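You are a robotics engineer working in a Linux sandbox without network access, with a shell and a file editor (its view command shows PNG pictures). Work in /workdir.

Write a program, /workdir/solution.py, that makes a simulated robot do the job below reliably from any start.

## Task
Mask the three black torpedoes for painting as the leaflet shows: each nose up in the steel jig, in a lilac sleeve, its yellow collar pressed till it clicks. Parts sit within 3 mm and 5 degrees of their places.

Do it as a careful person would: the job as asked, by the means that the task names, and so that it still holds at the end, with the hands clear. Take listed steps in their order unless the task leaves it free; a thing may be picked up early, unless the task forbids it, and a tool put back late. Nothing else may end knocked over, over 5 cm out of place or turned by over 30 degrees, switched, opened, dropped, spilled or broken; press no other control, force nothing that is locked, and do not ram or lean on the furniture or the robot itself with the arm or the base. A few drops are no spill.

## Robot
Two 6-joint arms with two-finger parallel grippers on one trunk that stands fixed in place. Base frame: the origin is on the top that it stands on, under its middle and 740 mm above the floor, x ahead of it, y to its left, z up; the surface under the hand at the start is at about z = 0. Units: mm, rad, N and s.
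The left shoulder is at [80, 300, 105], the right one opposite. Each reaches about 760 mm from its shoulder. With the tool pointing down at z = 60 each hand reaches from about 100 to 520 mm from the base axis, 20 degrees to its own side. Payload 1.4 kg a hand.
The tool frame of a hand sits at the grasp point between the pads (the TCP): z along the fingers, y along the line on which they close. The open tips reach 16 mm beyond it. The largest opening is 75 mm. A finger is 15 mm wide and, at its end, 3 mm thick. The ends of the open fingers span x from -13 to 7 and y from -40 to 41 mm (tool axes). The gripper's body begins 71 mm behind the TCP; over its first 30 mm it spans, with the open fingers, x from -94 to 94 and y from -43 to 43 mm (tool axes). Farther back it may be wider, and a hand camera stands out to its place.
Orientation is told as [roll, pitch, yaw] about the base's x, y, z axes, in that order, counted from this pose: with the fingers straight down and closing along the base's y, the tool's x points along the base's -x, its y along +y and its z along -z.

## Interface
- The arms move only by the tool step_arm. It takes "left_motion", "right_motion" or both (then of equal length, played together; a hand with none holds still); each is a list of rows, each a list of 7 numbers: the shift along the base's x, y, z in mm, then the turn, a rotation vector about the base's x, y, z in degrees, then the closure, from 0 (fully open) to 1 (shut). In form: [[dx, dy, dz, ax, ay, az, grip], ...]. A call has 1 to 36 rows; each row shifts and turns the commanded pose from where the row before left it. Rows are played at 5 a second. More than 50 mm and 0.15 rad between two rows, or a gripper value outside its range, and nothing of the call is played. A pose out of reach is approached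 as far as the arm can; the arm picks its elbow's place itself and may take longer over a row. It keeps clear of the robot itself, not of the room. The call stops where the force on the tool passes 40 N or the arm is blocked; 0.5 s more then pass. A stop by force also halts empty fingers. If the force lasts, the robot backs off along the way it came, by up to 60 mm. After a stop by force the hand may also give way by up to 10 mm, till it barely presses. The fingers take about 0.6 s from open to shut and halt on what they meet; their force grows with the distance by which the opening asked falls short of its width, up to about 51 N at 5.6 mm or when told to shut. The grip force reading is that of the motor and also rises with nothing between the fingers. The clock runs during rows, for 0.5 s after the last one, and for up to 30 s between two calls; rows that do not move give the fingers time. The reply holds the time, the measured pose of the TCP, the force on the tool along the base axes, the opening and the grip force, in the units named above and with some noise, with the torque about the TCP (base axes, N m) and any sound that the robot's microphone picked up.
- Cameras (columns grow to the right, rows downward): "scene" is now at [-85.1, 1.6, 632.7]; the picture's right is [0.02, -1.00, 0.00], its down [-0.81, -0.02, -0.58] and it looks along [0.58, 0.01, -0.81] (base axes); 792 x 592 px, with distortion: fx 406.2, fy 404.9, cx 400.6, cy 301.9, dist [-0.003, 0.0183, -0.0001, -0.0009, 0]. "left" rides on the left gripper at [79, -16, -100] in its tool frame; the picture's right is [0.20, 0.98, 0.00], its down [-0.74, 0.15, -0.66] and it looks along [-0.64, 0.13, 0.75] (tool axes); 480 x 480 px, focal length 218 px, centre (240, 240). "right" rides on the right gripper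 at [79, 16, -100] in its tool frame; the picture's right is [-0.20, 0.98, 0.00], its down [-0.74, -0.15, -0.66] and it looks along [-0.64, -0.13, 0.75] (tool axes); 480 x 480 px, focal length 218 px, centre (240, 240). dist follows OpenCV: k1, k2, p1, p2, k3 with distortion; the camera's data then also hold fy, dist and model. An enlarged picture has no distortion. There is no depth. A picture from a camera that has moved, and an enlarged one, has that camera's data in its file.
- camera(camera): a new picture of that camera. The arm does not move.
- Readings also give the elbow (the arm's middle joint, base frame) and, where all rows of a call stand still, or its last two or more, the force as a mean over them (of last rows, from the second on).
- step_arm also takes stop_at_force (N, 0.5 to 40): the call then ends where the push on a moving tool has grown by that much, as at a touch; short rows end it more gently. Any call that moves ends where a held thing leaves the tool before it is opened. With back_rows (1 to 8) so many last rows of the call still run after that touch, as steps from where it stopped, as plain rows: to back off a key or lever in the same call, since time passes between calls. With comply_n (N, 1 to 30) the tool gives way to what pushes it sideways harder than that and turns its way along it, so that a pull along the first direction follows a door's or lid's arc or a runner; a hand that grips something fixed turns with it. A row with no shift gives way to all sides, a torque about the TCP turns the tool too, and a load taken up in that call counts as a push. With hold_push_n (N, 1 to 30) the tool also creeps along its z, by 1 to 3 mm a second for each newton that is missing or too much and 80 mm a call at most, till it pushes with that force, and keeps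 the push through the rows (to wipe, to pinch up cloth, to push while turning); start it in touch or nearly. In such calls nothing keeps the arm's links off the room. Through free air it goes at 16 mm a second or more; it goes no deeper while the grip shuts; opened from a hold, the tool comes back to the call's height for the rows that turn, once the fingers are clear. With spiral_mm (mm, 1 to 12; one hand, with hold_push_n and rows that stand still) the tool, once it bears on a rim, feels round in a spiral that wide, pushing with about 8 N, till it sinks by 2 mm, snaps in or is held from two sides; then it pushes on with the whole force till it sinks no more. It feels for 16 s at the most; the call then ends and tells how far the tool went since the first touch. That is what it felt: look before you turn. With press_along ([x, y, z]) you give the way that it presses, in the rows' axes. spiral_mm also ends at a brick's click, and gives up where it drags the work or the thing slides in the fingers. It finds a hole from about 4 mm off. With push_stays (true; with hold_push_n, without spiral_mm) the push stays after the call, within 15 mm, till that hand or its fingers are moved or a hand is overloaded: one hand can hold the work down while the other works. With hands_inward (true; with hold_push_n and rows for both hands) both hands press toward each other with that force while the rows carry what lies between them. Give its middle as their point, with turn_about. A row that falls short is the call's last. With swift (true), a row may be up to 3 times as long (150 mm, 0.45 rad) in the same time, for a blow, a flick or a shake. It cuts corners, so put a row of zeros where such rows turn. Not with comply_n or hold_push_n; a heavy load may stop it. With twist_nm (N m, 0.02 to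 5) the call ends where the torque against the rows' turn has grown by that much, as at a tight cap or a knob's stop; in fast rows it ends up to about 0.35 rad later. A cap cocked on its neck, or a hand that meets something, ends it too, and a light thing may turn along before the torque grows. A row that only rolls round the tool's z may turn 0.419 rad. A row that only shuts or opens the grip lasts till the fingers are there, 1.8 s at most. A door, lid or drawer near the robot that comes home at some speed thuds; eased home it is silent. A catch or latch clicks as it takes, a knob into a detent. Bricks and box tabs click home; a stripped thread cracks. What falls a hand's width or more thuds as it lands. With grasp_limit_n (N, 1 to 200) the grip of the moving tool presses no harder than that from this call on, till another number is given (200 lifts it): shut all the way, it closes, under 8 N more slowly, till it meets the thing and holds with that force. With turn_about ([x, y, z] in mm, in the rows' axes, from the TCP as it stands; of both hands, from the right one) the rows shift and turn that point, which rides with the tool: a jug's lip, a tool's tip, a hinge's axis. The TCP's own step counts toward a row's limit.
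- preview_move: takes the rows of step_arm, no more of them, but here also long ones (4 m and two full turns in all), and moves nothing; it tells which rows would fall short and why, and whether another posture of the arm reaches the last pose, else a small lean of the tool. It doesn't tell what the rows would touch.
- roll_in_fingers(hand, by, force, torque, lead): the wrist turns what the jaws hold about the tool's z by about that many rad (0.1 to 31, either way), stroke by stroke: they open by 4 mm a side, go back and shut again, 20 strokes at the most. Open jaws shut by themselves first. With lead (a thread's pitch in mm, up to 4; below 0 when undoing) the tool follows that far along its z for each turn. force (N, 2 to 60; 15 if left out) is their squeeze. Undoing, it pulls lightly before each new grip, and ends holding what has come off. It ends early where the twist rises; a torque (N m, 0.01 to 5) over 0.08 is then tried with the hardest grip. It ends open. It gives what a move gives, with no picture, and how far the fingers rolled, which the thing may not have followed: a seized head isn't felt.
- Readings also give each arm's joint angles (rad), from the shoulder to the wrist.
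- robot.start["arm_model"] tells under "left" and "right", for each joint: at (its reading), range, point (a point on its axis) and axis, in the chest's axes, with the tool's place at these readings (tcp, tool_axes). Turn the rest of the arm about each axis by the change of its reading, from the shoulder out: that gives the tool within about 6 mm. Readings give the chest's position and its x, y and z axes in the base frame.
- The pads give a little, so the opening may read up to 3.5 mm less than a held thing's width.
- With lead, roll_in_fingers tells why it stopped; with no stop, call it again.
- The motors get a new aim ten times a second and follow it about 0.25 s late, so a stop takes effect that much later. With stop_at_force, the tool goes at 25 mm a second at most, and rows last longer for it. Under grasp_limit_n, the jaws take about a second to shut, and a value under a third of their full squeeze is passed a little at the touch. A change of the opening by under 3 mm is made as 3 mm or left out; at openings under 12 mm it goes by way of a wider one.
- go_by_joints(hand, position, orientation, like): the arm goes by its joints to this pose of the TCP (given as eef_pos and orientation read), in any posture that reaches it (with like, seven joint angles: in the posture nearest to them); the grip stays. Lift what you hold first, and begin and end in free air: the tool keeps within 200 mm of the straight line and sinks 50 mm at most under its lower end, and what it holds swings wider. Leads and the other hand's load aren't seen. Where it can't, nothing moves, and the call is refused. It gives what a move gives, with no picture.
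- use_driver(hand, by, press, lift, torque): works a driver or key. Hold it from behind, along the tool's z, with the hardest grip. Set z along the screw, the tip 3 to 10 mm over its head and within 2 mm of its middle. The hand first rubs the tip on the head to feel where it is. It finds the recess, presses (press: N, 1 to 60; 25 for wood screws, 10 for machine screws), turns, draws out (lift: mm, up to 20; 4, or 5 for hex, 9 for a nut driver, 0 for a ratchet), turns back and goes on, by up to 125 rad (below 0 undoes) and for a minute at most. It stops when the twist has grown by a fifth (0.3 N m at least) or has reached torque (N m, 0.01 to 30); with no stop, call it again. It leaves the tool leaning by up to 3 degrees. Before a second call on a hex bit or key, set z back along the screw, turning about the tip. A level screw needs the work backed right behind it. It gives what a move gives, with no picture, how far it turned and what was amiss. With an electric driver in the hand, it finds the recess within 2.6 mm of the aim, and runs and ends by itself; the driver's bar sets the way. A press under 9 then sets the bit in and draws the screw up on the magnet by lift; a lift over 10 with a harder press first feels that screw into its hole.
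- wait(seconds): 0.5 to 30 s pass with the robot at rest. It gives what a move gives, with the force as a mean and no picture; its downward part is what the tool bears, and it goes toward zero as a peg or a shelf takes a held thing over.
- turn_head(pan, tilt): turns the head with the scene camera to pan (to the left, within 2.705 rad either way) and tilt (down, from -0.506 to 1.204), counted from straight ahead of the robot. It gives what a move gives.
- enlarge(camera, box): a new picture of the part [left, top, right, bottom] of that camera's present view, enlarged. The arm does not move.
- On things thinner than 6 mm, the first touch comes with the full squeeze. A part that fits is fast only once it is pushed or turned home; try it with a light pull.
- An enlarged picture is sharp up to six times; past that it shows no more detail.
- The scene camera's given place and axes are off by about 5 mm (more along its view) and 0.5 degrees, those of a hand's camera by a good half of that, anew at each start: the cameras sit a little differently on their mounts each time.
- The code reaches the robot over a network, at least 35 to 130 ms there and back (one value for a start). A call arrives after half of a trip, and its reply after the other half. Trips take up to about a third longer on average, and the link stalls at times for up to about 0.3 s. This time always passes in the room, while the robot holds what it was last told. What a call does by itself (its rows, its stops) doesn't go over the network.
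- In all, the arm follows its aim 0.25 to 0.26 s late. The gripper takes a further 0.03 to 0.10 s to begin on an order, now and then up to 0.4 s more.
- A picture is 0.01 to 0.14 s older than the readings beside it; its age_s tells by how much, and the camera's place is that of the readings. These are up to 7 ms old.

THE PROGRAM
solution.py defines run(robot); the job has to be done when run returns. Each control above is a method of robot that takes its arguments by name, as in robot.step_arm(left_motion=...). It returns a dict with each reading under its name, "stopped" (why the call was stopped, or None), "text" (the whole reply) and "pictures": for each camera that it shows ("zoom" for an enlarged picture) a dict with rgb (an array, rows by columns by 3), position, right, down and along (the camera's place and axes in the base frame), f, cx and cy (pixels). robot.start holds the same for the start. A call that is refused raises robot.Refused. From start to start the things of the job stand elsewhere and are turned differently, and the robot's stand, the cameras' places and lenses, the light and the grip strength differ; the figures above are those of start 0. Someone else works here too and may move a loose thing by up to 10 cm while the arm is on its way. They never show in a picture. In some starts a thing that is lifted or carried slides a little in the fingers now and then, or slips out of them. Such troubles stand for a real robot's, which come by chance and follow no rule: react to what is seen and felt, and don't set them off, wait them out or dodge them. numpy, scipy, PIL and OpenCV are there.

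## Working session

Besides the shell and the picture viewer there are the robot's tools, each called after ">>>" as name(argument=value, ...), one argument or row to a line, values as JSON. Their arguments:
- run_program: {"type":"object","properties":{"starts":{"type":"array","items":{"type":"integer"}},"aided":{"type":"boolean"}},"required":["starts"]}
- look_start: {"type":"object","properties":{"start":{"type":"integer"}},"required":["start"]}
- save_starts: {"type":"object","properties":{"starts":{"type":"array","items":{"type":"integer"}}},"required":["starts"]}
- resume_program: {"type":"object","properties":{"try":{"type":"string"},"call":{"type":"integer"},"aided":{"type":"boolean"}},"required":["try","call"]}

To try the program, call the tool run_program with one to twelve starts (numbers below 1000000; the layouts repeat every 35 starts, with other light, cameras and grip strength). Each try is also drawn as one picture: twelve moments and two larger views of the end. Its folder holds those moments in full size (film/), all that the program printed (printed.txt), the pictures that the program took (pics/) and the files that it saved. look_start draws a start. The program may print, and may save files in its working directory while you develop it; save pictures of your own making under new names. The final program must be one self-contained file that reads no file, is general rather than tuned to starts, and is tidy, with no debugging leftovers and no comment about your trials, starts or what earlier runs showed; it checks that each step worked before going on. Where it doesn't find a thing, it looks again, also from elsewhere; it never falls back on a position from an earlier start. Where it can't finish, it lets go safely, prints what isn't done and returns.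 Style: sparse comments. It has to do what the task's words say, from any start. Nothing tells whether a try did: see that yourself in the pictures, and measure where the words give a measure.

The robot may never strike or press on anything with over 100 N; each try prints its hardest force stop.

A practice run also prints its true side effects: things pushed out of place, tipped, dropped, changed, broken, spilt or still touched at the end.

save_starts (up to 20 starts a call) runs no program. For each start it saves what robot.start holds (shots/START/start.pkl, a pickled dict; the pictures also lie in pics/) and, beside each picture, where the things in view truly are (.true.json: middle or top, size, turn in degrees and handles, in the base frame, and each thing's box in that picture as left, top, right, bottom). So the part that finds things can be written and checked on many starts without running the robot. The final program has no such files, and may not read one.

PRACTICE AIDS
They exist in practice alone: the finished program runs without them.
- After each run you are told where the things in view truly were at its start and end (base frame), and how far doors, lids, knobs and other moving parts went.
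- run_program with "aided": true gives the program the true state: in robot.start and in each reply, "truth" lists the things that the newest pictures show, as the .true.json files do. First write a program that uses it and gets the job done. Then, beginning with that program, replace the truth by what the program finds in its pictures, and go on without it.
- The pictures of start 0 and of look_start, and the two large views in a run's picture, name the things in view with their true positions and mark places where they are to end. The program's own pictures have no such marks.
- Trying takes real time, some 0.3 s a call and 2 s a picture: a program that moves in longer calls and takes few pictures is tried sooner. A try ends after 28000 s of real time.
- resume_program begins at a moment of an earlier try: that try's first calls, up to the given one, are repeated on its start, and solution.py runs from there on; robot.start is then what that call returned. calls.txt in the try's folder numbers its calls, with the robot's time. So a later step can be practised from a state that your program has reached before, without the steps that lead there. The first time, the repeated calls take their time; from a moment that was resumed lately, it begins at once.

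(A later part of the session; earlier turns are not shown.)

```bash
cd /workdir && cat src/d_bench.py src/e_arm.py
```

```text
# ---------------------------------------------------------------- the bench

class Part:
    def __init__(self, kind, pose, match=1.0):
        self.kind, self.pose, self.match = kind, pose, match

    @property
    def ends(self):
        return carry(self.pose, [0 * Z, self.kind.length * Z])

    @property
    def middle(self):
        return self.ends.mean(0)

    @property
    def upright(self):
        return self.pose[2, 2] > 0.9

    @property
    def shape(self):
        """What shows of it: a standing torpedo has its tail in a block."""
        sunk = self.kind is TORPEDO and self.upright
        return section(self.kind.shape, 52 if sunk else -1, 200)


def lying_axes(axis):
    """Axes of a lying part, x downward."""
    down = unit(axis * axis[2] - Z)
    return np.array([down, np.cross(axis, down), axis]).T


class Bench:
    """What the scene camera knows: the jig, what is stacked in its sockets, and the loose parts."""

    def __init__(self, robot):
        self.robot = robot
        self.lens = View(robot.start["pictures"]["scene"])
        self.correction = np.eye(4)
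        self.jig, self.back = None, None
        self.stacks = [{} for _ in SOCKETS]
        self.loose, self.stands = [], []

    def look(self, points=None):
        return View(snap(self.robot, "scene", self.lens, points), self.correction)

    def turn_head(self, pan, tilt):
        self.robot.turn_head(pan=float(pan), tilt=float(tilt))
        self.correction = np.eye(4)
        self.lens = View(self.robot.camera(camera="scene")["pictures"]["scene"])

    def socket(self, index, height=SOCKET_TOP):
        return self.jig @ pose_of([0, SOCKETS[index], height])

    def seat(self, kind, index):
        """Where a part belongs, and the height over that at which it starts to go on."""
        if kind is TORPEDO:
            return self.socket(index, SOCKET_FLOOR), SOCKET_TOP - SOCKET_FLOOR
        height = SLEEVE_SEAT if kind is SLEEVE else COLLAR_SEAT
        return self.stacks[index]["torpedo"].pose @ pose_of(height * Z), TORPEDO.length - height

    def face_the_jig(self):
        """Turns the head to the jig and corrects the camera so that the jig stands level."""
        for pan in (0, -0.5, 0.5, -1, 1):
            self.turn_head(pan, 0.9)
            found = self.find_jig(spread_of(8, [0.7, 0.7, 3]))
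            if found is not None:
                break
        else:
            raise Trouble("the jig was not found")
        self.turn_head(heading_of(found[:3, 3] - self.lens.place), 0.9)
        found = self.check_jig(found, spread_of(8, 0.7))
        if found is None:
            raise Trouble("the jig was lost from sight")
        level = twist(np.r_[0, 0, 0, turn_of(turn_between(found[:3, 2], Z))], self.lens.place)
        middle = (level @ found)[:3, 3]
        ray = middle - self.lens.place
        self.correction = shifted(level, ray * (BOARD_Z - middle[2]) / ray[2])
        self.lens.pose = self.correction @ self.lens.pose
        self.jig = self.correction @ found
        self.back = self.jig[0, 3] + 160

    @property
    def jig_shape(self):
        return JIG[:4] + [bore for bore, stack in zip(JIG[4:], self.stacks) if not stack]

    def check_jig(self, pose, spread):
        view = self.look(around(carry(pose, JIG[0].points), 35))
        found = fit(view, self.jig_shape, fit(view, self.jig_shape, pose, spread).pose, spread)
        return found.pose if found.match > 0.5 else None

    def find_jig(self, spread):
        """Looks for brass spots in a row at the sockets' pitch."""
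        view = self.look()
        spots = view.at_height(yellow_spots(view), BOARD_Z + (JIG_TOP + SOCKET_TOP) / 2)
        rows = [(norm(a + c - 2 * b) + abs(norm(c - a) - np.ptp(SOCKETS)), b, c - a)
                for a, b, c in itertools.permutations(spots[norm(spots, axis=1) < 750], 3)
                if c[1] > a[1]]
        for misfit, middle, along in sorted(rows, key=lambda row: row[0])[:4]:
            if misfit < 25:
                guess = pose_of([*middle[:2], BOARD_Z], turn((heading_of(along) - np.pi / 2) * Z))
                found = self.check_jig(guess, spread)
                if found is not None:
                    return found
        return None

    def survey(self, in_hand):
        level = spread_of([6, 6, 0], [0, 0, 3])
        jig = self.check_jig(self.jig, level)
        jig = self.find_jig(level) if jig is None else jig
        if jig is None:
            raise Trouble("the jig was lost from sight")
        self.jig = jig
        self.stacks = [self.inspect(index) for index in range(len(SOCKETS))]
        view = self.look()
        known, self.loose = self.loose, []
        for kind in (TORPEDO, SLEEVE, COLLAR):
            wanted = sum(kind.name not in stack for stack in self.stacks) - in_hand.count(kind.name)
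            kept = [part for part in known if part.kind is kind and is_still_there(view, part)]
            self.loose += kept
            if len(kept) < wanted:
                self.search(self, view, kind, wanted - len(kept))
        if not self.stands:
            self.stands = [(pose_of(part.ends[0]), STANDS[part.kind.name]) for part in self.loose
                           if part.upright and part.kind.name in STANDS]

    def inspect(self, index):
        """The parts in a socket, by name."""
        seat = self.socket(index, SOCKET_FLOOR)
        view = self.look(around(carry(seat, [20 * Z, 190 * Z]), 22))
        lean = spread_of([0.2, 0.2, 0.3], [1.5, 1.5, 0])
        pivot = self.socket(index, 25)[:3, 3]
        nose = fit(view, section(TORPEDO.shape, 155, 200), seat, lean, pivot)
        bare = fit(view, section(TORPEDO.shape, 50, 200), seat, lean, pivot)
        if bare.match > 0.8:
            return {"torpedo": Part(TORPEDO, bare.pose)}
        if nose.match < 0.5:
            return {}
        stack = {}
        for kind, height in ((SLEEVE, SLEEVE_SEAT), (COLLAR, COLLAR_SEAT)):
            found = fit(view, kind.shape, nose.pose @ pose_of(height * Z), spread_of([0.7, 0.7, 6], 0.7))
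            if found.match > 0.5:
                stack[kind.name] = Part(kind, found.pose)
        if stack or bare.match > 0.5:
            stack["torpedo"] = Part(TORPEDO, nose.pose)
        return stack

    def search(self, camera, view, kind, wanted):
        """Finds further loose parts of a kind, and checks each in an enlarged picture."""
        others = self.loose + [part for stack in self.stacks for part in stack.values()]
        for guesses in itertools.islice(self.guesses(view, kind, others), wanted + 5):
            guesses = [self.grounded(view, guess) for guess in guesses]
            close = camera.look(around([guess.ends for guess in guesses], 25))
            best = max((settled_fit(close, guess) for guess in guesses), key=lambda part: part.match)
            if best.match > 0.6 and all(norm(best.middle - part.middle) > 12 for part in self.loose):
                self.loose.append(best)
                wanted -= 1
            if not wanted:
                break

    def grounded(self, view, part):
        """A part guessed at the board's height, moved along the line of sight onto what is there."""
        ray = part.middle - view.place
        for rise, middle, half in LEVELS:
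            by = ray * rise / ray[2]
            if (abs(carry(inv(self.jig), part.middle + by)[:2] - middle) < half).all():
                break
        return Part(part.kind, shifted(part.pose, by))

    def guesses(self, view, kind, others):
        """For each patch of the kind's colour, best first, the ways that a part might be there."""
        blank = np.ones(view.rgb.shape[:2], np.float32)
        for part in others:
            blot(blank, view, carry(part.pose, part.kind.shape[0].points))
        for piece in JIG[1:4]:
            blot(blank, view, carry(self.jig, piece.points))
        if kind is COLLAR:
            for spot in yellow_spots(view, blank):
                flat, rolled = (view.at_height(spot, BOARD_Z + z) for z in (7, kind.radius))
                if flat[0] < self.back:
                    ways = [lying_axes(turn(a * DEG * Z) @ X) for a in range(0, 180, 20)]
                    yield ([Part(kind, pose_of(flat - 7 * Z))]
                           + [Part(kind, pose_of(rolled, way) @ pose_of(-6 * Z)) for way in ways])
            return
        colour = view.colours[..., kind.shape[0].colour]
        board = np.median(sample(colour, view.pixel(carry(self.jig, lathe([(0, 125)])))[None]))
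        mask = np.clip(colour - board - (2.3 if kind is TORPEDO else 0.3), 0, 1)
        while True:
            rods = [best_rod(view, mask, blank, kind, upright, self.back) for upright in (True, False)]
            merit, best = max(rods, key=lambda rod: rod[0])
            if merit < 0.35:
                return
            parts = [part for value, part in rods if value > merit - 0.25
                     and norm(view.pixel(part.middle) - view.pixel(best.middle)) < 25]
            turned = pose_of(kind.length * Z, turn(np.pi * X))
            yield parts + [Part(kind, part.pose @ turned) for part in parts
                           if kind is TORPEDO and not part.upright]
            blot(blank, view, carry(best.pose, kind.shape[0].points))

    def obstacles(self, without=()):
        """Boxes (pose, half sizes) and rods (ends, radius) to keep clear of."""
        boxes = [(self.jig, [40, 110, JIG_TOP]),
                 (pose_of([self.back + 100, self.jig[1, 3], 0]), [100, 260, 280])]
        boxes += self.stands
        rods = [([self.socket(k, z)[:3, 3] for z in (20, 36)], 14) for k in range(len(SOCKETS))]
        for part in self.loose + [part for stack in self.stacks for part in stack.values()]:
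            if part not in without:
                inset = min(part.kind.radius - 2, part.kind.length / 2 - 1) * part.pose[:3, 2]
                rods.append((part.ends + [inset, -inset], part.kind.radius + 1))
        return boxes, rods


def yellow_spots(view, blank=1.0):
    """Middles of the yellow patches, the yellowest first."""
    yellow = (view.colours[..., YELLOW] - np.median(view.colours[..., YELLOW])) * blank
    mask = cv2.morphologyEx((yellow > 1.7).astype(np.uint8), cv2.MORPH_CLOSE, np.ones((3, 3)))
    count, labels, stats, _ = cv2.connectedComponentsWithStats(mask)
    order = sorted((k for k in range(1, count) if 8 < stats[k, 4] < 900),
                   key=lambda k: -yellow[labels == k].mean())
    return stats[order, :2] + (stats[order, 2:4] - 1) / 2


def blot(image, view, points):
    hull = cv2.convexHull(view.pixel(points).round().astype(np.int32))
    cv2.fillConvexPoly(image, hull, 0)
    cv2.polylines(image, [hull], True, 0, 2)


def best_rod(view, mask, blank, kind, upright, back):
    """The standing or lying part that covers the mask best, and its merit."""
    sunk = 48 if upright and kind is TORPEDO else 0
    middle, length = (kind.length + sunk) / 2, kind.length - sunk
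    centres = view.at_height(np.argwhere(mask * blank > 0.6)[:, ::-1],
                             BOARD_Z + (middle if upright else kind.radius))
    centres = centres[(centres[:, 0] < back) & (centres[:, 0] > 0) & (abs(centres[:, 1]) < 750)]
    centres = centres[::1 + len(centres) // 12000]
    best = (-1.0, Part(kind, np.eye(4)))
    axes = [Z] if upright else [turn(a * DEG * Z) @ X for a in range(0, 180, 5)]
    for axis in axes if len(centres) else []:
        side = (kind.radius + 4) * unit(np.cross(axis, centres - view.place))[:, None]
        line = centres[:, None] + np.linspace(-0.46, 0.46, 10)[:, None] * length * axis
        beyond = centres[:, None] + np.outer([-1, 1], axis) * (length / 2 + kind.radius + 3)
        inside = sample(mask * blank, view.pixel(line)).mean(1)
        outside = sample(mask, view.pixel(np.hstack([line + side, line - side, beyond]))).mean(1)
        k = np.argmax(inside - outside)
        if inside[k] - outside[k] > best[0]:
            pose = pose_of(centres[k] - middle * axis, np.eye(3) if upright else lying_axes(axis))
            best = (inside[k] - outside[k], Part(kind, pose))
    return best


def settled_fit(view, part):
    """Fits a part that stands or lies at rest."""
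    if part.upright:
        lean = 0.7 if part.kind is TORPEDO else 0.2
        spread, pivot = spread_of([4, 4, 0.5], [lean, lean, 0]), part.ends[0]
    else:
        spread, pivot = spread_of([5, 5, 1], [0.3, 0.3, 8 if part.kind is COLLAR else 3]), part.middle
    found = fit(view, part.shape, part.pose, spread, pivot)
    return Part(part.kind, found.pose, found.match * found.seen)


def is_still_there(view, part):
    found = settled_fit(view, part)
    return found.match > 0.7 and norm(found.middle - part.middle) < 1.5


# ---------------------------------------------------------------- arms

class Arm:
    """One arm, steered by where its fingers truly are rather than by where they are read."""

    OPENING = 75.0
    # How far a joint trails its command through friction.
    LAG = np.array([0.006, 0.014, 0.016, 0.015, 0.010, 0.010])
    STIFFNESS = np.array([80, 80, 80, 10, 10, 10]) * 1000.0
    # The errors of the readings (joint zeros, sag per N m, shift): usual value and likely spread.
    USUAL = np.r_[[0] * 6, np.array([0.03, 0.03, 0.7, 0.7]) * DEG, 0, 0, 0]
    LIKELY = np.r_[np.array([0.6, 0.4, 0.4, 3, 3, 3, 0.05, 0.05, 0.4, 0.5]) * DEG, 15, 15, 6]

    def __init__(self, robot, side):
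        self.robot, self.side = robot, side
        self.chain = Chain(robot.start["arm_model"][side], np.array(robot.start["chest position"]))
        self.take_in(robot.start)
        self.aim, self.closure, self.clicks = self.reading, 0.0, 0
        self.bracket = inv(self.reading) @ View(robot.start["pictures"][side]).pose
        self.mount = self.bracket
        self.lens = robot.start["pictures"][side]
        self.errors, self.sightings = self.USUAL.copy(), []
        self.local = np.eye(4)
        self.lag = np.array([-self.LAG, self.LAG])

    def take_in(self, reply):
        axes = Rotation.from_euler("xyz", reply[self.side + "_orientation"]).as_matrix() @ DOWN
        self.reading = pose_of(reply[self.side + "_eef_pos"], axes)
        self.force = np.array(reply[self.side + "_ft_force"])
        self.gap = reply[self.side + "_finger_gap"]

    @property
    def q(self):
        return self.chain.inverse(self.reading)

    @property
    def pose(self):
        return self.local @ self.modelled(self.q, self.errors)

    def bend(self, q, errors):
        return errors[:6] + np.r_[0, errors[6:10], 0] * self.chain.weight(q)

    def modelled(self, q, errors):
        return shifted(self.chain.forward(q + self.bend(q, errors)), errors[10:])

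    def joints_for(self, pose):
        q = self.chain.inverse(shifted(inv(self.local) @ pose, -self.errors[10:]))
        return q - self.bend(q - self.bend(q, self.errors), self.errors)

    def learn(self, pose, spread):
        """Refits the arm's errors with one more sighting of the tool's true pose."""
        loose = spread_of(1.0, 0.3)
        weight = inv(np.linalg.cholesky(spread @ spread.T + loose @ loose.T))
        self.sightings.append((self.q, pose, weight))
        qs, poses, weights = map(np.array, zip(*self.sightings))

        def misfit(errors):
            off = weights @ difference(self.modelled(qs, errors), poses)[..., None]
            return np.r_[off.ravel(), (errors - self.USUAL) / self.LIKELY]

        self.errors = least_squares(misfit, self.errors, x_scale=self.LIKELY, loss="soft_l1",
                                    f_scale=2).x
        self.local = pose @ inv(self.modelled(self.q, self.errors))

    def look(self, points=None):
        """A picture from the hand's camera, enlarged around the points if there are any."""
        lens = View(self.lens)
        lens.pose = self.pose @ self.mount
        view = View(snap(self.robot, self.side, lens, points))
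        self.reading = view.pose @ inv(self.bracket)
        view.pose = self.pose @ self.mount
        return view

    def play(self, aims, **options):
        """Sends commanded poses as rows."""
        aims = [pose for a, b in zip([self.aim, *aims], aims) for pose in between(a, b, 40)]
        for first in range(0, len(aims), 36):
            batch = np.array([self.aim, *aims[first:first + 36]])
            rows = difference(batch[1:], batch[:-1]) / [1, 1, 1, DEG, DEG, DEG]
            rows = [row + [self.closure] for row in rows.tolist()]
            reply = self.robot.step_arm(**{self.side + "_motion": rows}, **options)
            self.take_in(reply)
            self.aim = batch[-1]
            self.clicks += bool(re.search(r"heard:.*(snap|click)", reply["text"]))
            if reply["stopped"]:
                self.aim = self.reading
                raise Trouble(f"the {self.side} arm stopped: {reply['stopped']}")

    def grip(self, gap, newtons=200):
        self.closure = float(1 - gap / self.OPENING)
        self.play([self.aim] * 3, grasp_limit_n=newtons)

    def relax(self):
        self.play(between(self.aim, self.reading, 12))

    def thrust(self, force, point):
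        """How far the joints have to be commanded beyond their place to push with a force."""
        q = self.q
        return force @ self.chain.jacobian(q + self.bend(q, self.errors), point)[:3] / self.STIFFNESS

    def push(self, goal, force, point):
        thrust = self.thrust(force, point)
        aim = self.chain.forward(self.joints_for(goal) + thrust + np.clip(thrust, *self.lag))
        self.play([*between(self.aim, aim, 6), aim])

    def follow(self, qs, rest=1, thrust=0.0):
        """Moves through joint angles, a set a row, leading each joint by the lag that it will have."""
        if self.chain.room(np.array(qs)).min() < -0.03:
            raise Trouble(f"the {self.side} arm does not reach there")
        lead, aims = self.chain.inverse(self.aim) - self.q - thrust, []
        for q, step in zip(qs, np.diff([self.q, *qs], axis=0)):
            lead = np.clip(lead + 8 * step, *self.lag)
            aims.append(self.chain.forward(q + lead + thrust))
        self.play(aims + aims[-1:] * rest)

    def slide(self, goal, step=6.0, rest=1):
        self.follow(self.joints_for(between(self.pose, goal, step)), rest)

    def settle(self, goal, focus=None, within=(0.6, 1.5, 0.8), tries=6):
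        """Works off the rest of the way, till the focus is within (sideways, height, degrees)."""
        focus = goal[:3, 3] if focus is None else focus
        scale = 1 / np.array([within[0], within[0], within[1], *[within[2] * DEG] * 2, 3 * DEG])
        target, stuck = self.joints_for(goal), np.zeros(6)
        for _ in range(tries):
            q = self.q
            effect = scale[:, None] * self.chain.jacobian(q + self.bend(q, self.errors), focus)
            wanted = effect @ (target - q)
            if norm(wanted) < 1.2:
                return True
            step = least_slip_step(effect, wanted)
            lead = np.where(step > 0, self.lag[1], self.lag[0])
            lead = np.where(step == 0, 0.5 * (self.chain.inverse(self.aim) - q + self.lag.mean(0)), lead)
            stuck = np.where(stuck * step > 0, stuck, 0)
            self.play([self.chain.forward(q + step + lead + stuck)] * 2)
            gone = (self.q - q) * np.sign(step)
            moved = gone > 0.0012
            for j in np.flatnonzero(moved):
                seen = q[j] + step[j] + lead[j] + stuck[j] - self.q[j]
                self.lag[int(step[j] > 0), j] += 0.4 * np.clip(seen - lead[j], -0.008, 0.008)
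            stuck = np.where(moved, 0, stuck + np.sign(step) * 0.2 * self.LAG)
        return False


def least_slip_step(effect, wanted):
    """The joint step for a small correction; a joint that starts to move does so with a jerk."""
    jerk = norm(effect, axis=0) * [0.0015, 0.0025, 0.0025, 0.001, 0.001, 0.0015]
    best, best_cost = None, np.inf
    for used in itertools.product((True, False), repeat=6):
        if any(used):
            step = np.linalg.lstsq(effect * used, wanted, rcond=None)[0] * used
            cost = np.sum((effect @ step - wanted) ** 2) + np.sum((jerk * used) ** 2)
            if cost < best_cost:
                best, best_cost = step, cost
    return best
```

```bash
cd /workdir && cat src/f_paths.py src/g_hand.py
```

```text
# ---------------------------------------------------------------- paths

# Balls (x, z, radius) that cover a finger, in the tool's frame.
FINGER_BALLS = np.array([(4, 12, 3), (-3, 12, 3), (3, 3, 4), (-11, 3, 4), (2, -10, 5), (-20, -10, 5),
                         (0, -24, 7), (-32, -24, 7), (-2, -39, 10), (-25, -40, 10), (-48, -41, 9),
                         (-6, -55, 13), (-35, -56, 13), (-62, -57, 11), (-85, -62, 11)], float)


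def hand_balls(arm, gap, held=None):
    """Balls (x, y, z, radius) that cover the hand and a part in it, in the tool's frame."""
    balls = [(x, side * (gap / 2 + r), z, r) for x, z, r in FINGER_BALLS for side in (1, -1)]
    balls += [(x, y, -81, 20) for x in (-15, -44, -75) for y in (-28, 0, 28)]
    balls += [(-44, 0, -115, 36), (-44, 0, -160, 38)]
    balls += [(x, arm.bracket[1, 3], -109, r) for x, r in ((86, 20), (55, 10), (35, 10), (10, 12))]
    if held:
        heights = np.arange(6, held.kind.length, 12)[:, None]
        balls += [(*p, held.kind.radius + 1) for p in carry(held.pose, heights * Z)]
    return np.array(balls, float)


def arm_balls(arm, qs, hand):
    """Centres and radii of balls over the whole arm; the first six cover its base and upper arm."""
    links, p = arm.chain.links(qs), arm.chain.points
    groups = [(links[0], [(*p[0] - 30 * Z, 55), (*p[1], 55)]),
              (links[1], [(*c, 42) for c in np.linspace(p[1], p[2], 5)[1:]]),
              (links[2], [(*c, 42) for c in np.linspace(p[2] + 60 * Z, p[3], 5)]),
              (links[3], [(*p[4] + 60 * Z, 40)]),
              (arm.local @ arm.modelled(qs, arm.errors), hand)]
    centres = [np.array(balls)[:, :3] @ motion[:, :3, :3].transpose(0, 2, 1) + motion[:, None, :3, 3]
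               for motion, balls in groups]
    return np.hstack(centres), np.concatenate([np.array(balls)[:, 3] for _, balls in groups])


class Space:
    """The free room around one arm."""

    def __init__(self, arm, other, obstacles, gap, held=None):
        self.arm, self.hand = arm, hand_balls(arm, gap, held)
        self.boxes, self.rods = obstacles
        self.other = arm_balls(other, other.q[None], hand_balls(other, other.gap)[28:])

    def clearance(self, qs, floor=BOARD_Z):
        centres, radii = arm_balls(self.arm, qs, self.hand)
        moving = centres[:, 6:]
        gaps = [moving[..., 2] - floor]
        for pose, half in self.boxes:
            gaps.append(norm(np.maximum(abs(carry(inv(pose), moving)) - half, 0), axis=-1))
        for (a, b), radius in self.rods:
            share = np.clip((moving - a) @ (b - a) / np.sum((b - a) ** 2), 0, 1)
            gaps.append(norm(moving - a - share[..., None] * (b - a), axis=-1) - radius)
        gaps.append((norm(moving[:, :, None] - self.other[0], axis=-1) - self.other[1]).min(-1) - 20)
        own = norm(centres[:, 12:, None] - centres[:, None, :6], axis=-1) - radii[:6] - radii[12:, None]
        return np.minimum((np.min(gaps, 0) - radii[6:]).min(1), own.min((1, 2)) - 5)

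    def cost_of(self, poses, floor=BOARD_Z):
        """How awkward the straight way through some poses is; infinite where it cannot be gone."""
        way = np.vstack([poses[:1]] + [between(a, b, 15) for a, b in zip(poses, poses[1:])])
        qs = self.arm.joints_for(way)
        room = self.arm.chain.room(qs).min()
        if room < 0.06 or abs(np.diff(qs, axis=0)).max(initial=0) > 0.3:
            return np.inf
        free = self.clearance(qs, floor).min()
        if free < 3:
            return np.inf
        return (max(0, 25 - free) / 7) ** 2 + (max(0, 0.25 - room) / 0.12) ** 2 + np.max(qs[:, 4] ** 2)

    def leg(self, a, b):
        """Evenly spaced joint angles from a to b, their spacing in mm and their clearances."""
        length = norm((b - a) * [480, 420, 450, 260, 190, 140])
        qs = np.linspace(a, b, 2 + int(length / 18))
        return qs, length / (len(qs) - 1), self.clearance(qs)

    def detours(self, q):
        """Joint angles with the hand higher up or farther in."""
        pose = self.arm.local @ self.arm.modelled(q, self.arm.errors)
        outward = turn(q[0] * Z) @ X
        found = [q]
        for up, back in itertools.product((0, 45, 100, 170, 240), (0, 90, -70)):
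            tilts = turn(np.outer(np.arange(0, 50, 10) * DEG, np.cross(outward, Z)))
            qs = self.arm.joints_for(pose_of(pose[:3, 3] + up * Z - back * outward, tilts @ pose[:3, :3]))
            found += list(qs[self.arm.chain.room(qs) > 0.1][:1]) if up or back else []
        return found

    def route(self, goal):
        """Rows of joint angles that lead to a pose, slower where things are near."""
        first, last = self.detours(self.arm.q), self.detours(self.arm.joints_for(goal))
        least = min(6.0, self.clearance(np.array([first[0], last[0]])).min() - 1.5)

        def cost(a, b):
            _, spacing, free = self.leg(a, b)
            if free.min() < least:
                return np.inf
            return spacing * np.sum(1 + (np.maximum(0, 40 - free[1:]) / 9) ** 2)

        out, home = [cost(first[0], q) for q in first], [cost(q, last[0]) for q in last]
        best, corners = np.inf, None
        for i, k in sorted(np.ndindex(len(first), len(last)), key=lambda ik: out[ik[0]] + home[ik[1]]):
            if out[i] + home[k] + 300 * norm((first[i] - last[k])[:3]) < best:
                total = out[i] + home[k] + cost(first[i], last[k])
                if total < best:
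                    best, corners = total, [first[0], first[i], last[k], last[0]]
        if corners is None:
            raise Trouble(f"no free way for the {self.arm.side} arm")
        rows = []
        for a, b in zip(corners, corners[1:]):
            qs, spacing, free = self.leg(a, b)
            pace = np.clip(0.6 * np.minimum(free[1:], free[:-1]), 8, 40)
            pace[[0, -1]] = np.minimum(pace[[0, -1]], 14)
            times = np.r_[0, np.cumsum(spacing / pace)]
            ticks = np.linspace(0, times[-1], 1 + int(np.ceil(times[-1])))[1:]
            rows += [a + (b - a) * share for share in np.interp(ticks, times, np.linspace(0, 1, len(qs)))]
        return rows or last[:1]



# ---------------------------------------------------------------- hands at the bench

Plan = namedtuple("Plan", "cost hand part grasp standoff lift")
# The card sleeve and the soft collar have to stay round in the grip.
SQUEEZE = {"torpedo": 35, "sleeve": 6, "collar": 2}
HOVER = {"torpedo": 32, "sleeve": 20, "collar": 20}
# Ways to hold a part: the tool's angle to its axis, the TCP's place along and behind it, a cost.
STANDING = {"torpedo": [(45, 110, 0, 0), (50, 105, 0, 0.2), (56, 96, 0, 1.5), (62, 90, 0, 3)],
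            "sleeve": [(45, 78, 0, 0), (52, 78, 0, 0.3), (35, 82, 0, 0.5), (60, 78, 0, 1.5)],
            "collar": [(tilt, 19.5, 3, abs(tilt - 24) / 8) for tilt in (24, 30, 36, 15, 42)]}
LYING = {"torpedo": [(70, 88, 11.5, 0), (64, 89, 11.5, 0.5)],
         "sleeve": [(70, 62, 9.5, 0), (64, 62, 9.5, 0.5)],
         "collar": [(70, 9, 8, 0), (64, 10, 8, 0.5)]}


def retreat_from(pose, kind):
    """The pose from which the hand comes in to a standing part, and to which it leaves."""
    ahead = unit(np.cross(pose[:3, 1], Z))
    return shifted(pose, 48 * Z - 8 * ahead if kind is COLLAR else 25 * Z - 42 * ahead)


class Hand(Arm):
    """An arm that finds its way by what its camera sees of the bench."""

    def __init__(self, robot, side, bench):
        super().__init__(robot, side)
        self.bench, self.other = bench, None
        self.held, self.way_out, self.risen = None, None, False

    def space(self, gap, without=(), held=None):
        obstacles = ([], []) if self.bench.jig is None else self.bench.obstacles(without)
        return Space(self, self.other, obstacles, gap, held)

    def travel(self, goal):
        self.follow(self.space(self.gap, held=self.held).route(goal), rest=2)

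    def park(self):
        heading = np.sign(self.chain.base[1]) * 20 * DEG
        place = self.chain.base * [1, 1, 0] + turn(heading * Z) @ [225, 0, 330]
        self.local = np.eye(4)
        if norm(self.pose[:3, 3] - place) > 30:
            self.travel(pose_of(place, tool_axes(heading, 52 * DEG)))

    def rise(self):
        """Straight up out of whatever the hand starts among; the wrist has to tilt for that."""
        start = self.pose
        outward = turn(self.q[0] * Z) @ X
        self.risen = True
        top = pose_of([*start[:2, 3], 320], turn(50 * DEG * np.cross(outward, Z)) @ start[:3, :3])
        way = between(start, top, 4)
        self.follow(self.joints_for(np.array([*way[:7], *way[8:-1:5], top])), rest=0)

    def withdraw(self):
        """Gets out from among the parts, with open fingers unless they hold one."""
        way_out, self.way_out = self.way_out, None
        self.relax()
        if self.gap < 8:
            self.held = None
        if not self.held and self.closure > 0.55:
            self.grip(40)
        if way_out is not None:
            self.slide(way_out, 8)

    def find_fingers(self):
        """Measures where the camera truly sits on the hand."""
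        view = self.look(carry(self.pose, box((-40, 10), (-60, 60), (-30, 22))))
        found = fit(view, fingers(self.gap), self.pose, spread_of(4, 0))
        if found.match < 0.45:
            raise Trouble(f"the {self.side} camera does not show the fingers")
        self.mount = inv(found.pose) @ view.pose

    def sight_jig(self):
        """Measures the hand's true pose against the jig."""
        view = self.look()
        spread = spread_of(3, 1) if self.sightings else spread_of(10, 4)
        found = fit(view, self.bench.jig_shape, self.bench.jig, spread, view.place)
        found = fit(view, self.bench.jig_shape, found.pose, spread_of(3, 1), self.pose[:3, 3])
        if found.match < 0.5 or found.seen < 0.25:
            return False
        self.learn(self.bench.jig @ inv(found.pose) @ self.pose, found.spread)
        return True

    def calibrate(self):
        jig = self.bench.jig[:3, 3]
        ahead = heading_of(jig - self.chain.base)
        spots = [(70, 265, 0, 38), (30, 190, 15, 42), (70, 150, -15, 30), (120, 265, 0, 38),
                 (80, 230, 20, 42), (80, 230, -20, 42), (160, 265, 0, 38), (130, 200, 0, 35)]
        for back, z, aside, tilt in spots:
            heading = ahead + aside * DEG
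            goal = pose_of(jig + turn(heading * Z) @ [-back, 0, z - jig[2]],
                           tool_axes(heading, tilt * DEG))
            if len(self.sightings) < 3 and self.space(self.gap).cost_of([goal]) < 3:
                self.travel(goal)
                self.sight_jig()
        if not self.sightings:
            raise Trouble(f"the {self.side} camera does not show the jig")

    def anchor(self, part, shape):
        """Corrects the hand's pose by where its camera sees a part of known pose."""
        low, high = max(shape[0].spans[0][0], 0), min(shape[0].spans[-1][1], part.kind.length)
        view = self.look(around(carry(part.pose, [low * Z, high * Z]), part.kind.radius + 14))
        found = fit(view, shape, part.pose, spread_of([3, 3, 2], 0.4), self.pose[:3, 3])
        if found.match < 0.55:
            raise Trouble(f"the {part.kind.name} is not where it was")
        self.local = part.pose @ inv(found.pose) @ self.local

    def plan_placing(self, kind, index, hold):
        """The cost and the heading of the best way to put a part on, held in that way."""
        seat, mouth = self.bench.seat(kind, index)
        space = self.space(2 * kind.radius + 18, without=self.bench.stacks[index].values())
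        ahead = heading_of(seat[:3, 3] - self.chain.base)
        sight = heading_of(seat[:3, 3] - self.bench.lens.place)
        options = []
        for heading in ahead + np.arange(-36, 37, 12) * DEG:
            home = seat @ pose_of(axes=turn((heading - heading_of(seat[:3, 0])) * Z)) @ hold
            way = [shifted(home, (mouth + HOVER[kind.name]) * Z), home, retreat_from(home, kind)]
            blind = max(0, 32 - abs(heading - sight) / DEG) / 10
            options.append((space.cost_of(way) + blind ** 2, heading))
        return min(options)

    def plans(self, parts, index):
        """The ways to take one of the parts to a socket."""
        placings = {}
        for part in parts:
            kind = part.kind
            space = self.space(2 * kind.radius + 22, without=[part])
            ahead = heading_of(part.middle - self.chain.base) - heading_of(part.pose[:3, 0])
            for way in (STANDING if part.upright else LYING)[kind.name]:
                tilt, height, back, cost = way
                hold = pose_of([-back, 0, height], tool_axes(0, tilt * DEG))
                if way not in placings:
                    placings[way] = self.plan_placing(kind, index, hold)[0]
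                cost += placings[way]
                if cost == np.inf:
                    continue
                for aside in np.arange(-105, 106, 15) * DEG if part.upright else [0]:
                    grasp = pose_of(axes=turn((ahead + aside) * Z)) @ hold if part.upright else hold
                    at = part.pose @ grasp
                    standoff = retreat_from(at, kind) if part.upright else shifted(at, 50 * Z)
                    lift = shifted(at, (68 if kind is TORPEDO else 40) * Z)
                    total = cost + aside ** 2 / 2 + space.cost_of([standoff, at, lift], -15)
                    if total < np.inf:
                        yield Plan(total, self, part, grasp, standoff, lift)

    def pick(self, plan):
        part = plan.part
        width, at = 2 * part.kind.radius, part.pose @ plan.grasp
        self.grip(width + 22)
        self.travel(plan.standoff)
        self.anchor(part, part.shape)
        self.slide(plan.standoff)
        self.way_out = plan.standoff
        low = part.kind is COLLAR or not part.upright
        near = shifted(at, 6 * Z) if low else at
        self.slide(near, 7)
        self.anchor(part, part.shape)
        if low:
            self.settle(near, within=(1, 2, 1), tries=2)
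            self.slide(at, 2)
        self.settle(at, within=(0.9, 0.8 if low else 2, 1), tries=4)
        self.grip(0, SQUEEZE[part.kind.name])
        if not 0.65 * width < self.gap < width + 2:
            raise Trouble(f"the {part.kind.name} is not between the fingers")
        spin = turn((heading_of(plan.grasp[:3, 1]) - np.pi / 2) * Z)
        self.held = Part(part.kind, inv(self.pose) @ part.pose @ pose_of(axes=spin))
        self.held.pose[1, 3] -= carry(self.held.pose, plan.grasp[2, 3] * Z)[1]
        self.bench.loose.remove(part)
        self.way_out = plan.lift
        self.slide(plan.lift, 6)
        self.way_out = None

    def measure_held(self, afresh):
        """Finds the part in the fingers, by the hand's camera and then the scene camera."""
        kind = self.held.kind
        top = kind.length + 1 if kind is COLLAR else inv(self.held.pose)[2, 3] - 18
        # Close over its socket, a torpedo's tail cannot be told from the dark bore.
        shape = section(squeezed(kind, self.gap), 10 if kind is TORPEDO and not afresh else -1, top)
        ends = around(carry(self.pose @ self.held.pose, [0 * Z, top * Z]), kind.radius + 12)
        spread = (spread_of([3, 0.5, 3], [0.7, 3, 0.7], self.pose[:3, :3]) if afresh
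                  else spread_of(0.4, 0.2))
        near = fit(self.look(ends), shape, self.pose @ self.held.pose, spread, self.pose[:3, 3])
        if near.match < 0.4:
            raise Trouble(f"the {kind.name} does not show in the fingers")
        far = fit(self.bench.look(ends), shape, near.pose, near.spread, self.pose[:3, 3], 0.2)
        self.held.pose = inv(self.pose) @ (far if far.match > 0.4 else near).pose
```

```bash
cd /workdir && cat src/h_fitting.py src/i_job.py dev.py devlib.py pics.py
```

```text
# ---------------------------------------------------------------- fitting a part

class Fitting:
    """Brings the part in a hand home. Heights are those of its foot over its seat."""

    def __init__(self, hand, index):
        self.hand, self.kind = hand, hand.held.kind
        self.stack = hand.bench.stacks[index]
        self.seat, self.mouth = hand.bench.seat(self.kind, index)
        self.hover = self.mouth + HOVER[self.kind.name]
        self.cost, self.heading = hand.plan_placing(self.kind, index, inv(hand.held.pose))

    @property
    def foot(self):
        return (self.hand.pose @ self.hand.held.pose)[:3, 3]

    @property
    def offset(self):
        return carry(inv(self.seat), self.foot)

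    def tool_at(self, height, aside=(0, 0)):
        held = self.hand.held.pose
        axes = tool_axes(self.heading, np.arccos(-held[2, 2]))
        axes = turn_between(axes @ held[:3, 2], self.seat[:3, 2]) @ axes
        return pose_of(carry(self.seat, [*aside, height]) - axes @ held[:3, 3], axes)

    def locate(self, afresh):
        if self.kind is TORPEDO:
            self.hand.sight_jig()
        else:
            bare = 140 if self.kind is COLLAR else 110
            self.hand.anchor(self.stack["torpedo"], section(TORPEDO.shape, bare, 200))
        self.hand.measure_held(afresh)

    def lower(self, height, step):
        self.hand.slide(self.tool_at(height), step)

    def centre(self, height, within, tries):
        self.hand.settle(self.tool_at(height), self.foot, (within, 2, 1), tries)

    def feel_for_the_bore(self):
        """Circles the tail on the socket's rim under a light push."""
        thrust = self.hand.thrust(-3 * Z, self.foot)
        for radius in (1.5, 3, 4.5):
            if self.offset[2] > self.mouth - 4:
                circle = [self.tool_at(self.mouth - 2, point[:2]) for point in lathe([(0, radius)])[::6]]
                self.hand.follow(self.hand.joints_for(np.array(circle)), thrust=thrust)

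    def enter(self):
        """Starts the part into its socket or over the nose."""
        for _ in range(3):
            self.locate(afresh=True)
            self.hand.way_out = self.tool_at(self.hover)
            self.lower(self.mouth + 7, 5)
            self.locate(afresh=False)
            self.centre(self.mouth + 4, 0.5 if self.kind is TORPEDO else 1.2, 3)
            self.lower(self.mouth - (7 if self.kind is TORPEDO else 16), 2.5)
            if self.kind is TORPEDO:
                self.feel_for_the_bore()
            if self.offset[2] < self.mouth - (4 if self.kind is TORPEDO else 10):
                return
            self.lower(self.hover, 5)
        raise Trouble(f"the {self.kind.name} does not go on")

    def complete(self):
        hand = self.hand
        hand.travel(self.tool_at(self.hover))
        self.enter()
        self.lower(12, 6)
        self.lower(3, 2.5)
        if self.offset[2] > 12:
            raise Trouble(f"the {self.kind.name} sticks short of its place")
        hand.held, hand.way_out = None, retreat_from(hand.pose, self.kind)
        self.stack[self.kind.name] = Part(self.kind, self.seat)
        hand.withdraw()


def plan_press(hand, index):
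    """The cost of the best way to press a collar, and the tool's axes in it."""
    options = []
    for tilt in (24, 18, 30, 36, 44):
        axes = tool_axes(0, tilt * DEG)
        cost, heading = hand.plan_placing(COLLAR, index, pose_of(COLLAR.length * Z - axes @ FINGERTIP, axes))
        options.append((cost + abs(tilt - 24) / 8, tool_axes(heading, tilt * DEG)))
    return min(options, key=lambda option: option[0])


def press(hand, index, axes):
    """Pushes on the collar's top, a fingertip on each side of the nose, ever harder till it clicks."""
    top = hand.bench.socket(index, SOCKET_FLOOR + COLLAR_SEAT + COLLAR.length)[:3, 3]
    clicks = hand.clicks

    def tool_at(height):
        return pose_of(top + height * Z - axes @ FINGERTIP, axes)

    hand.travel(tool_at(40))
    hand.grip(17)
    hand.way_out = tool_at(45)
    hand.slide(tool_at(24), 5)
    hand.anchor(hand.bench.stacks[index]["torpedo"], section(TORPEDO.shape, 153, 200))
    hand.settle(tool_at(20), top, (0.8, 3, 1), 3)
    hand.slide(tool_at(2), 3)
    DBG(hand, top)
    for newtons in range(4, 33, 4):
        if hand.clicks == clicks:
            hand.push(tool_at(carry(hand.pose, FINGERTIP)[2] - top[2]), -newtons * Z, top)
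    hand.push(tool_at(0), 0 * Z, top)
    hand.withdraw()


# ---------------------------------------------------------------- the job

class Job:
    PATIENCE = 14

    def __init__(self, robot):
        self.robot = robot
        self.bench = Bench(robot)
        left, right = self.hands = [Hand(robot, side, self.bench) for side in ("left", "right")]
        left.other, right.other = right, left
        self.clicked = set()

    def lacking(self, kind):
        return [k for k, stack in enumerate(self.bench.stacks) if kind.name not in stack]

    def socket_for(self, hand, kind):
        """The farthest socket that lacks the part, so that the hand need not reach over it later."""
        return max(self.lacking(kind), key=lambda k: norm(self.bench.socket(k)[:3, 3] - hand.chain.base))

    def take_stock(self):
        for hand in self.hands:
            if not hand.risen:
                hand.rise()
        for hand in self.hands:
            hand.park()
            if hand.mount is hand.bracket:
                hand.find_fingers()
        if self.bench.jig is None:
            self.bench.face_the_jig()
        self.bench.survey([hand.held.kind.name for hand in self.hands if hand.held])

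    def plan(self, kind):
        parts = [part for part in self.bench.loose if part.kind is kind]
        plans = [plan for hand in self.hands for plan in hand.plans(parts, self.socket_for(hand, kind))]
        if not plans:
            raise Trouble(f"no {kind.name} within reach")
        return min(plans, key=lambda plan: plan.cost)

    def fetch(self, kind):
        plan = self.plan(kind)
        while not plan.hand.sightings:
            plan.hand.other.park()
            plan.hand.calibrate()
            plan = self.plan(kind)
        plan.hand.other.park()
        plan.hand.pick(plan)
        return plan.hand

    def press_collar(self, index, hands):
        cost, axes, hand = min(((*plan_press(hand, index), hand) for hand in hands), key=lambda p: p[0])
        if cost == np.inf:
            raise Trouble("the collar cannot be reached for pressing")
        clicks = hand.clicks
        try:
            press(hand, index, axes)
        finally:
            if hand.clicks > clicks:
                self.clicked.add(index)
        if index not in self.clicked:
            raise Trouble("the collar does not click")

    def step(self):
        """Does the next thing; returns whether all was done already."""
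        self.take_stock()
        for index, stack in enumerate(self.bench.stacks):
            if "collar" in stack and index not in self.clicked:
                self.press_collar(index, [hand for hand in self.hands if hand.sightings])
                return False
        for kind in (TORPEDO, SLEEVE, COLLAR):
            if self.lacking(kind):
                hand = next((hand for hand in self.hands if hand.held), None) or self.fetch(kind)
                index = self.socket_for(hand, kind)
                Fitting(hand, index).complete()
                if kind is COLLAR:
                    self.press_collar(index, [hand])
                return False
        return True

    def work(self):
        troubles = 0
        while troubles < self.PATIENCE:
            try:
                for hand in self.hands:
                    if hand.closure > 0.55 or hand.way_out is not None:
                        hand.withdraw()
                if self.step():
                    return
            except (Trouble, self.robot.Refused) as trouble:
                print(trouble)
                troubles += 1


def run(robot):
    Job(robot).work()

# ---- dev hooks
import pickle,time,sys,os,traceback
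np.set_printoptions(precision=1,suppress=True,linewidth=170,floatmode='fixed')
LOG=[];MOVES=[];LAST={}
DD=np.array([1,1,1,DEG,DEG,DEG])
OUT=open('dev.txt','w')
def say(*a): print('[%d %.0fs]'%(LAST['spy'].n,LAST.get('t',0)),*a,file=OUT,flush=True)
class Spy:
    def __init__(s,robot): s.r=robot;s.start=robot.start;s.Refused=robot.Refused;s.n=0;LAST['truth']=robot.start.get('truth');LAST['spy']=s
    def __getattr__(s,name):
        def call(**kw):
            r=getattr(s.r,name)(**kw);s.n+=1
            if 'truth' in r: LAST['truth']=r['truth']
            if 'time_s' in r: LAST['t']=r['time_s'];LAST['r']=r
            if name=='step_arm':
                extra=[l for l in r['text'].split('\n') if not l.startswith(('left_','right_','time_s','chest','head pan','left joints','right joints'))]
                extra=[l for l in extra if 'mean' not in l]
                if extra or r['stopped']: say('   !!',r['stopped'],extra)
            return r
        return call
G=globals()
NAMED=['TORPEDO','SLEEVE','COLLAR','Job','Hand','Arm','Bench','Part','View','Chain','Plan','Fitting','Piece','Kind']
class Pk(pickle.Pickler):
    def persistent_id(s,o):
        if o is LAST['spy']: return 'spy'
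        for n in NAMED:
            if o is G[n]: return n
class Upk(pickle.Unpickler):
    def persistent_load(s,n): return LAST['spy'] if n=='spy' else G[n]
def checkpoint(tag,*objs):
    os.makedirs('state',exist_ok=True)
    lens=LAST['job'].bench.lens
    if hasattr(lens,'rgb'): del lens.rgb,lens.colours
    with open('state/%d.pkl'%LAST['spy'].n,'wb') as f: Pk(f).dump((tag,LAST['job'])+objs)
    say('CHECKPOINT',tag)
def truth(word,near):
    T=[t for t in (LAST.get('truth') or []) if word in t['name']]
    if not T: return ''
    t=min(T,key=lambda t:norm(t['centre']-near));return 'TRUE %s t%s %s'%(np.array(t['centre']).astype(int),t.get('tilt'),t['foot_top_z'][0])
_snap=snap
def snap(*a):
    p=_snap(*a);p['n']=LAST['spy'].n
    LOG.append(dict(n=p['n'],cam=a[1],png=cv2.imencode('.jpg',p['rgb'],[1,96,cv2.IMWRITE_JPEG_SAMPLING_FACTOR,cv2.IMWRITE_JPEG_SAMPLING_FACTOR_444])[1],pic={k:x for k,x in p.items() if k!='rgb'},pose=View(p).pose,fits=[],truth=LAST.get('truth'),tag=sys._getframe(2).f_code.co_name))
    return p
_vi=View.__init__
def vi(s,p,*a): _vi(s,p,*a);s.n=p.get('n')
View.__init__=vi
_fit=fit
def fit(view,shape,pose,spread,*a,**k):
    f=_fit(view,shape,pose,spread,*a,**k);who=sys._getframe(1).f_code.co_name
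    for e in LOG[::-1]:
        if e['n']==view.n:
            e['pose']=view.pose.copy();e['fits'].append(dict(who=who,shape=[(p.points,)+tuple(p[1:]) for p in shape],pose0=pose.copy(),spread=spread,a=a,k=k,pose=f.pose,match=f.match,seen=f.seen));break
    if who not in('settled_fit','check_jig','inspect'): say('       fit',who,'%.2f %.2f'%(f.match,f.seen),difference(f.pose,pose)/DD)
    return f
def hook(cls,name,after=None,before=None):
    old=getattr(cls,name)
    def new(s,*a,**k):
        if before: before(s,*a)
        t=time.process_time();r=old(s,*a,**k)
        if after: after(s,r,time.process_time()-t,*a)
        return r
    setattr(cls,name,new)
def _sv(b,r,t,*a):
    say('SURVEY %.1fs'%t,b.jig[:2,3],' '.join('%s%s%s'%(p.kind.name[0],'' if p.upright else '-lying',p.middle.round().astype(int)) for p in b.loose))
    say('   stacks',' | '.join(' '.join('%s %.1f'%(n[0],p.pose[2,3])+(str(p.pose[:2,2]/DEG) if n[0]=='t' else '') for n,p in s.items()) for s in b.stacks))
def show(tag,f=None):
    f=f or LAST.get('fitting')
    if f is None: return
    h=f.hand
    if h.held is None: return
    P=h.pose@h.held.pose;D=inv(f.seat)@P
    say('  ',tag,D[:3,3],'mouth %.1f'%(D[2,3]-f.mouth),'lean',D[:2,2]/DEG,'F',h.force,'gap',h.gap,truth(f.kind.name,carry(P,f.kind.length/2*Z)))
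hook(Bench,'survey',_sv)
hook(Job,'__init__',lambda j,*a:LAST.update(job=j))
hook(Job,'step',before=lambda j:checkpoint('step'))
def _bf(f): LAST['fitting']=f;checkpoint('fit',f);say('FIT',f.kind.name,f.seat[:3,3],'cost %.1f head %.0f'%(f.cost,f.heading/DEG))
hook(Fitting,'complete',before=_bf)
for _n in ('locate','lower','centre','feel_for_the_bore'): hook(Fitting,_n,lambda f,r,t,*a,_n=_n:show(_n+(' %.0f'%a[0] if a else ''),f))
hook(Arm,'push',lambda h,r,t,*a:say('   push %.0f'%norm(a[1]),carry(h.pose,FINGERTIP)-a[2],'F',h.force,'gap',h.gap,truth('collar',a[2])))
hook(Arm,'relax',lambda h,r,t,*a:show('relax'))
hook(Arm,'grip',lambda h,r,t,*a:say('   grip',a,'gap',h.gap,'N',LAST['r'][h.side+'_grip_force']))
hook(Arm,'play',lambda h,r,t,*a:MOVES.append(dict(n=LAST['spy'].n,side=h.side,qa=h.chain.inverse(h.aim),q=h.q,F=h.force,T=np.array(LAST['r'][h.side+'_ft_torque']),J=h.chain.jacobian(h.q,h.reading[:3,3]),pose=h.pose,gap=h.gap,truth=LAST.get('truth'),lag=h.lag.copy())))
hook(Arm,'follow',lambda h,r,t,*a:MOVES[-1].update(qs=np.array(a[0]),who=sys._getframe(2).f_code.co_name+'/'+sys._getframe(3).f_code.co_name))
Job.PATIENCE=4
hook(Hand,'measure_held',lambda h,r,t,*a:say('       held: tcp in part',inv(h.held.pose)[:3,3],'tilt %.1f'%(np.arccos(-h.held.pose[2,2])/DEG)))
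hook(Job,'plan',lambda j,p,t,*a:say('PLAN %.1fs cost %.1f'%(t,p.cost),p.hand.side,p.part.kind.name,p.part.middle,'tilt %.0f'%(np.arccos(-p.grasp[2,2])/DEG),'head %.0f'%(heading_of(np.cross(p.standoff[:3,1],Z))/DEG)))
_ti=Trouble.__init__
def ti(s,*a): _ti(s,*a);say('TROUBLE',*a)
Trouble.__init__=ti
_run=run
RESUME=None
def run(robot):
    t=time.time();spy=Spy(robot)
    try:
        if RESUME:
            spy.n=int(os.path.basename(RESUME)[:-4]);tag,job,*o=Upk(open(RESUME,'rb')).load();LAST['job']=job
            resumed(tag,job,*o)
        else: _run(spy)
    except Exception: say(traceback.format_exc());raise
    finally:
        say('END real %.0fs cpu %.0fs'%(time.time()-t,time.process_time()));pickle.dump(LOG,open('log.pkl','wb'));pickle.dump(MOVES,open('moves.pkl','wb'))
def resumed(tag,job,*o):
    if tag=='fit': o[0].complete();o[0].hand.park()
    job.work()
def DBG(h,top):
    say('   tip',carry(h.pose,FINGERTIP)-top,'F',h.force,'gap',h.gap,truth('collar',top))
import pickle,json,glob
exec(''.join(open(f).read() for f in sorted(glob.glob('/workdir/src/*.py'))))
from mont import mont
np.set_printoptions(precision=2,suppress=True,linewidth=170)
def loadpic(path):
    p=json.load(open(path+'.json'));p['rgb']=cv2.imread(path+'.png')[:,:,::-1].copy();return p
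def draw(view,items,gamma=0.75):
    im=(255*(view.rgb[:,:,::-1]/255).clip(0,1)**gamma).astype('u1').copy()
    for k,(shape,pose) in enumerate(items):
        P,n,c,_=outline(view,shape,pose)
        for u in view.pixel(P): cv2.circle(im,tuple(np.round(u*4).astype(int)),3,[(0,0,255),(0,255,0),(255,100,0),(0,255,255)][k%4],-1,cv2.LINE_AA,2)
    return im
DD=np.array([1,1,1,DEG,DEG,DEG])
def lastrun(n=1): return sorted(glob.glob('/workdir/runs/*'))[-n]
def loadlog(d=None): return pickle.load(open((d or lastrun())+'/log.pkl','rb'))
def viewof(e):
    v=View(dict(e['pic'],rgb=cv2.imdecode(e['png'],1)));v.pose=e['pose'].copy();return v
def shapeof(f): return [Piece(p[0].astype(float),*p[1:]) for p in f['shape']]
class Upk(pickle.Unpickler):
    def persistent_load(s,n): return None if n=='spy' else globals()[n]
def loadstate(run,n=None):
    d=glob.glob('/workdir/runs/'+run)[0]+'/state/'
    if n is None: n=max(int(f.split('/')[-1][:-4]) for f in glob.glob(d+'*'))
    return Upk(open(d+'%d.pkl'%n,'rb')).load()[1]
# pics.py RUNPREFIX cols height n1 n2 ...  (call numbers) -> /tmp/m.png with fits drawn
from devlib import *
import sys
d=glob.glob('/workdir/runs/'+sys.argv[1]+'*')[0];L=loadlog(d);ims=[]
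for n in map(int,sys.argv[4:]):
    e=min(L,key=lambda e:abs(e['n']-n));im=draw(viewof(e),[(shapeof(f),f['pose']) for f in e['fits'][-4:]])
    cv2.putText(im,'%d %s '%(e['n'],e['tag'])+' '.join('%.2f'%f['match'] for f in e['fits'][-4:]),(3,20),0,0.65,(0,255,255),2);ims.append(im)
mont(ims,int(sys.argv[2]),h=int(sys.argv[3]))
```

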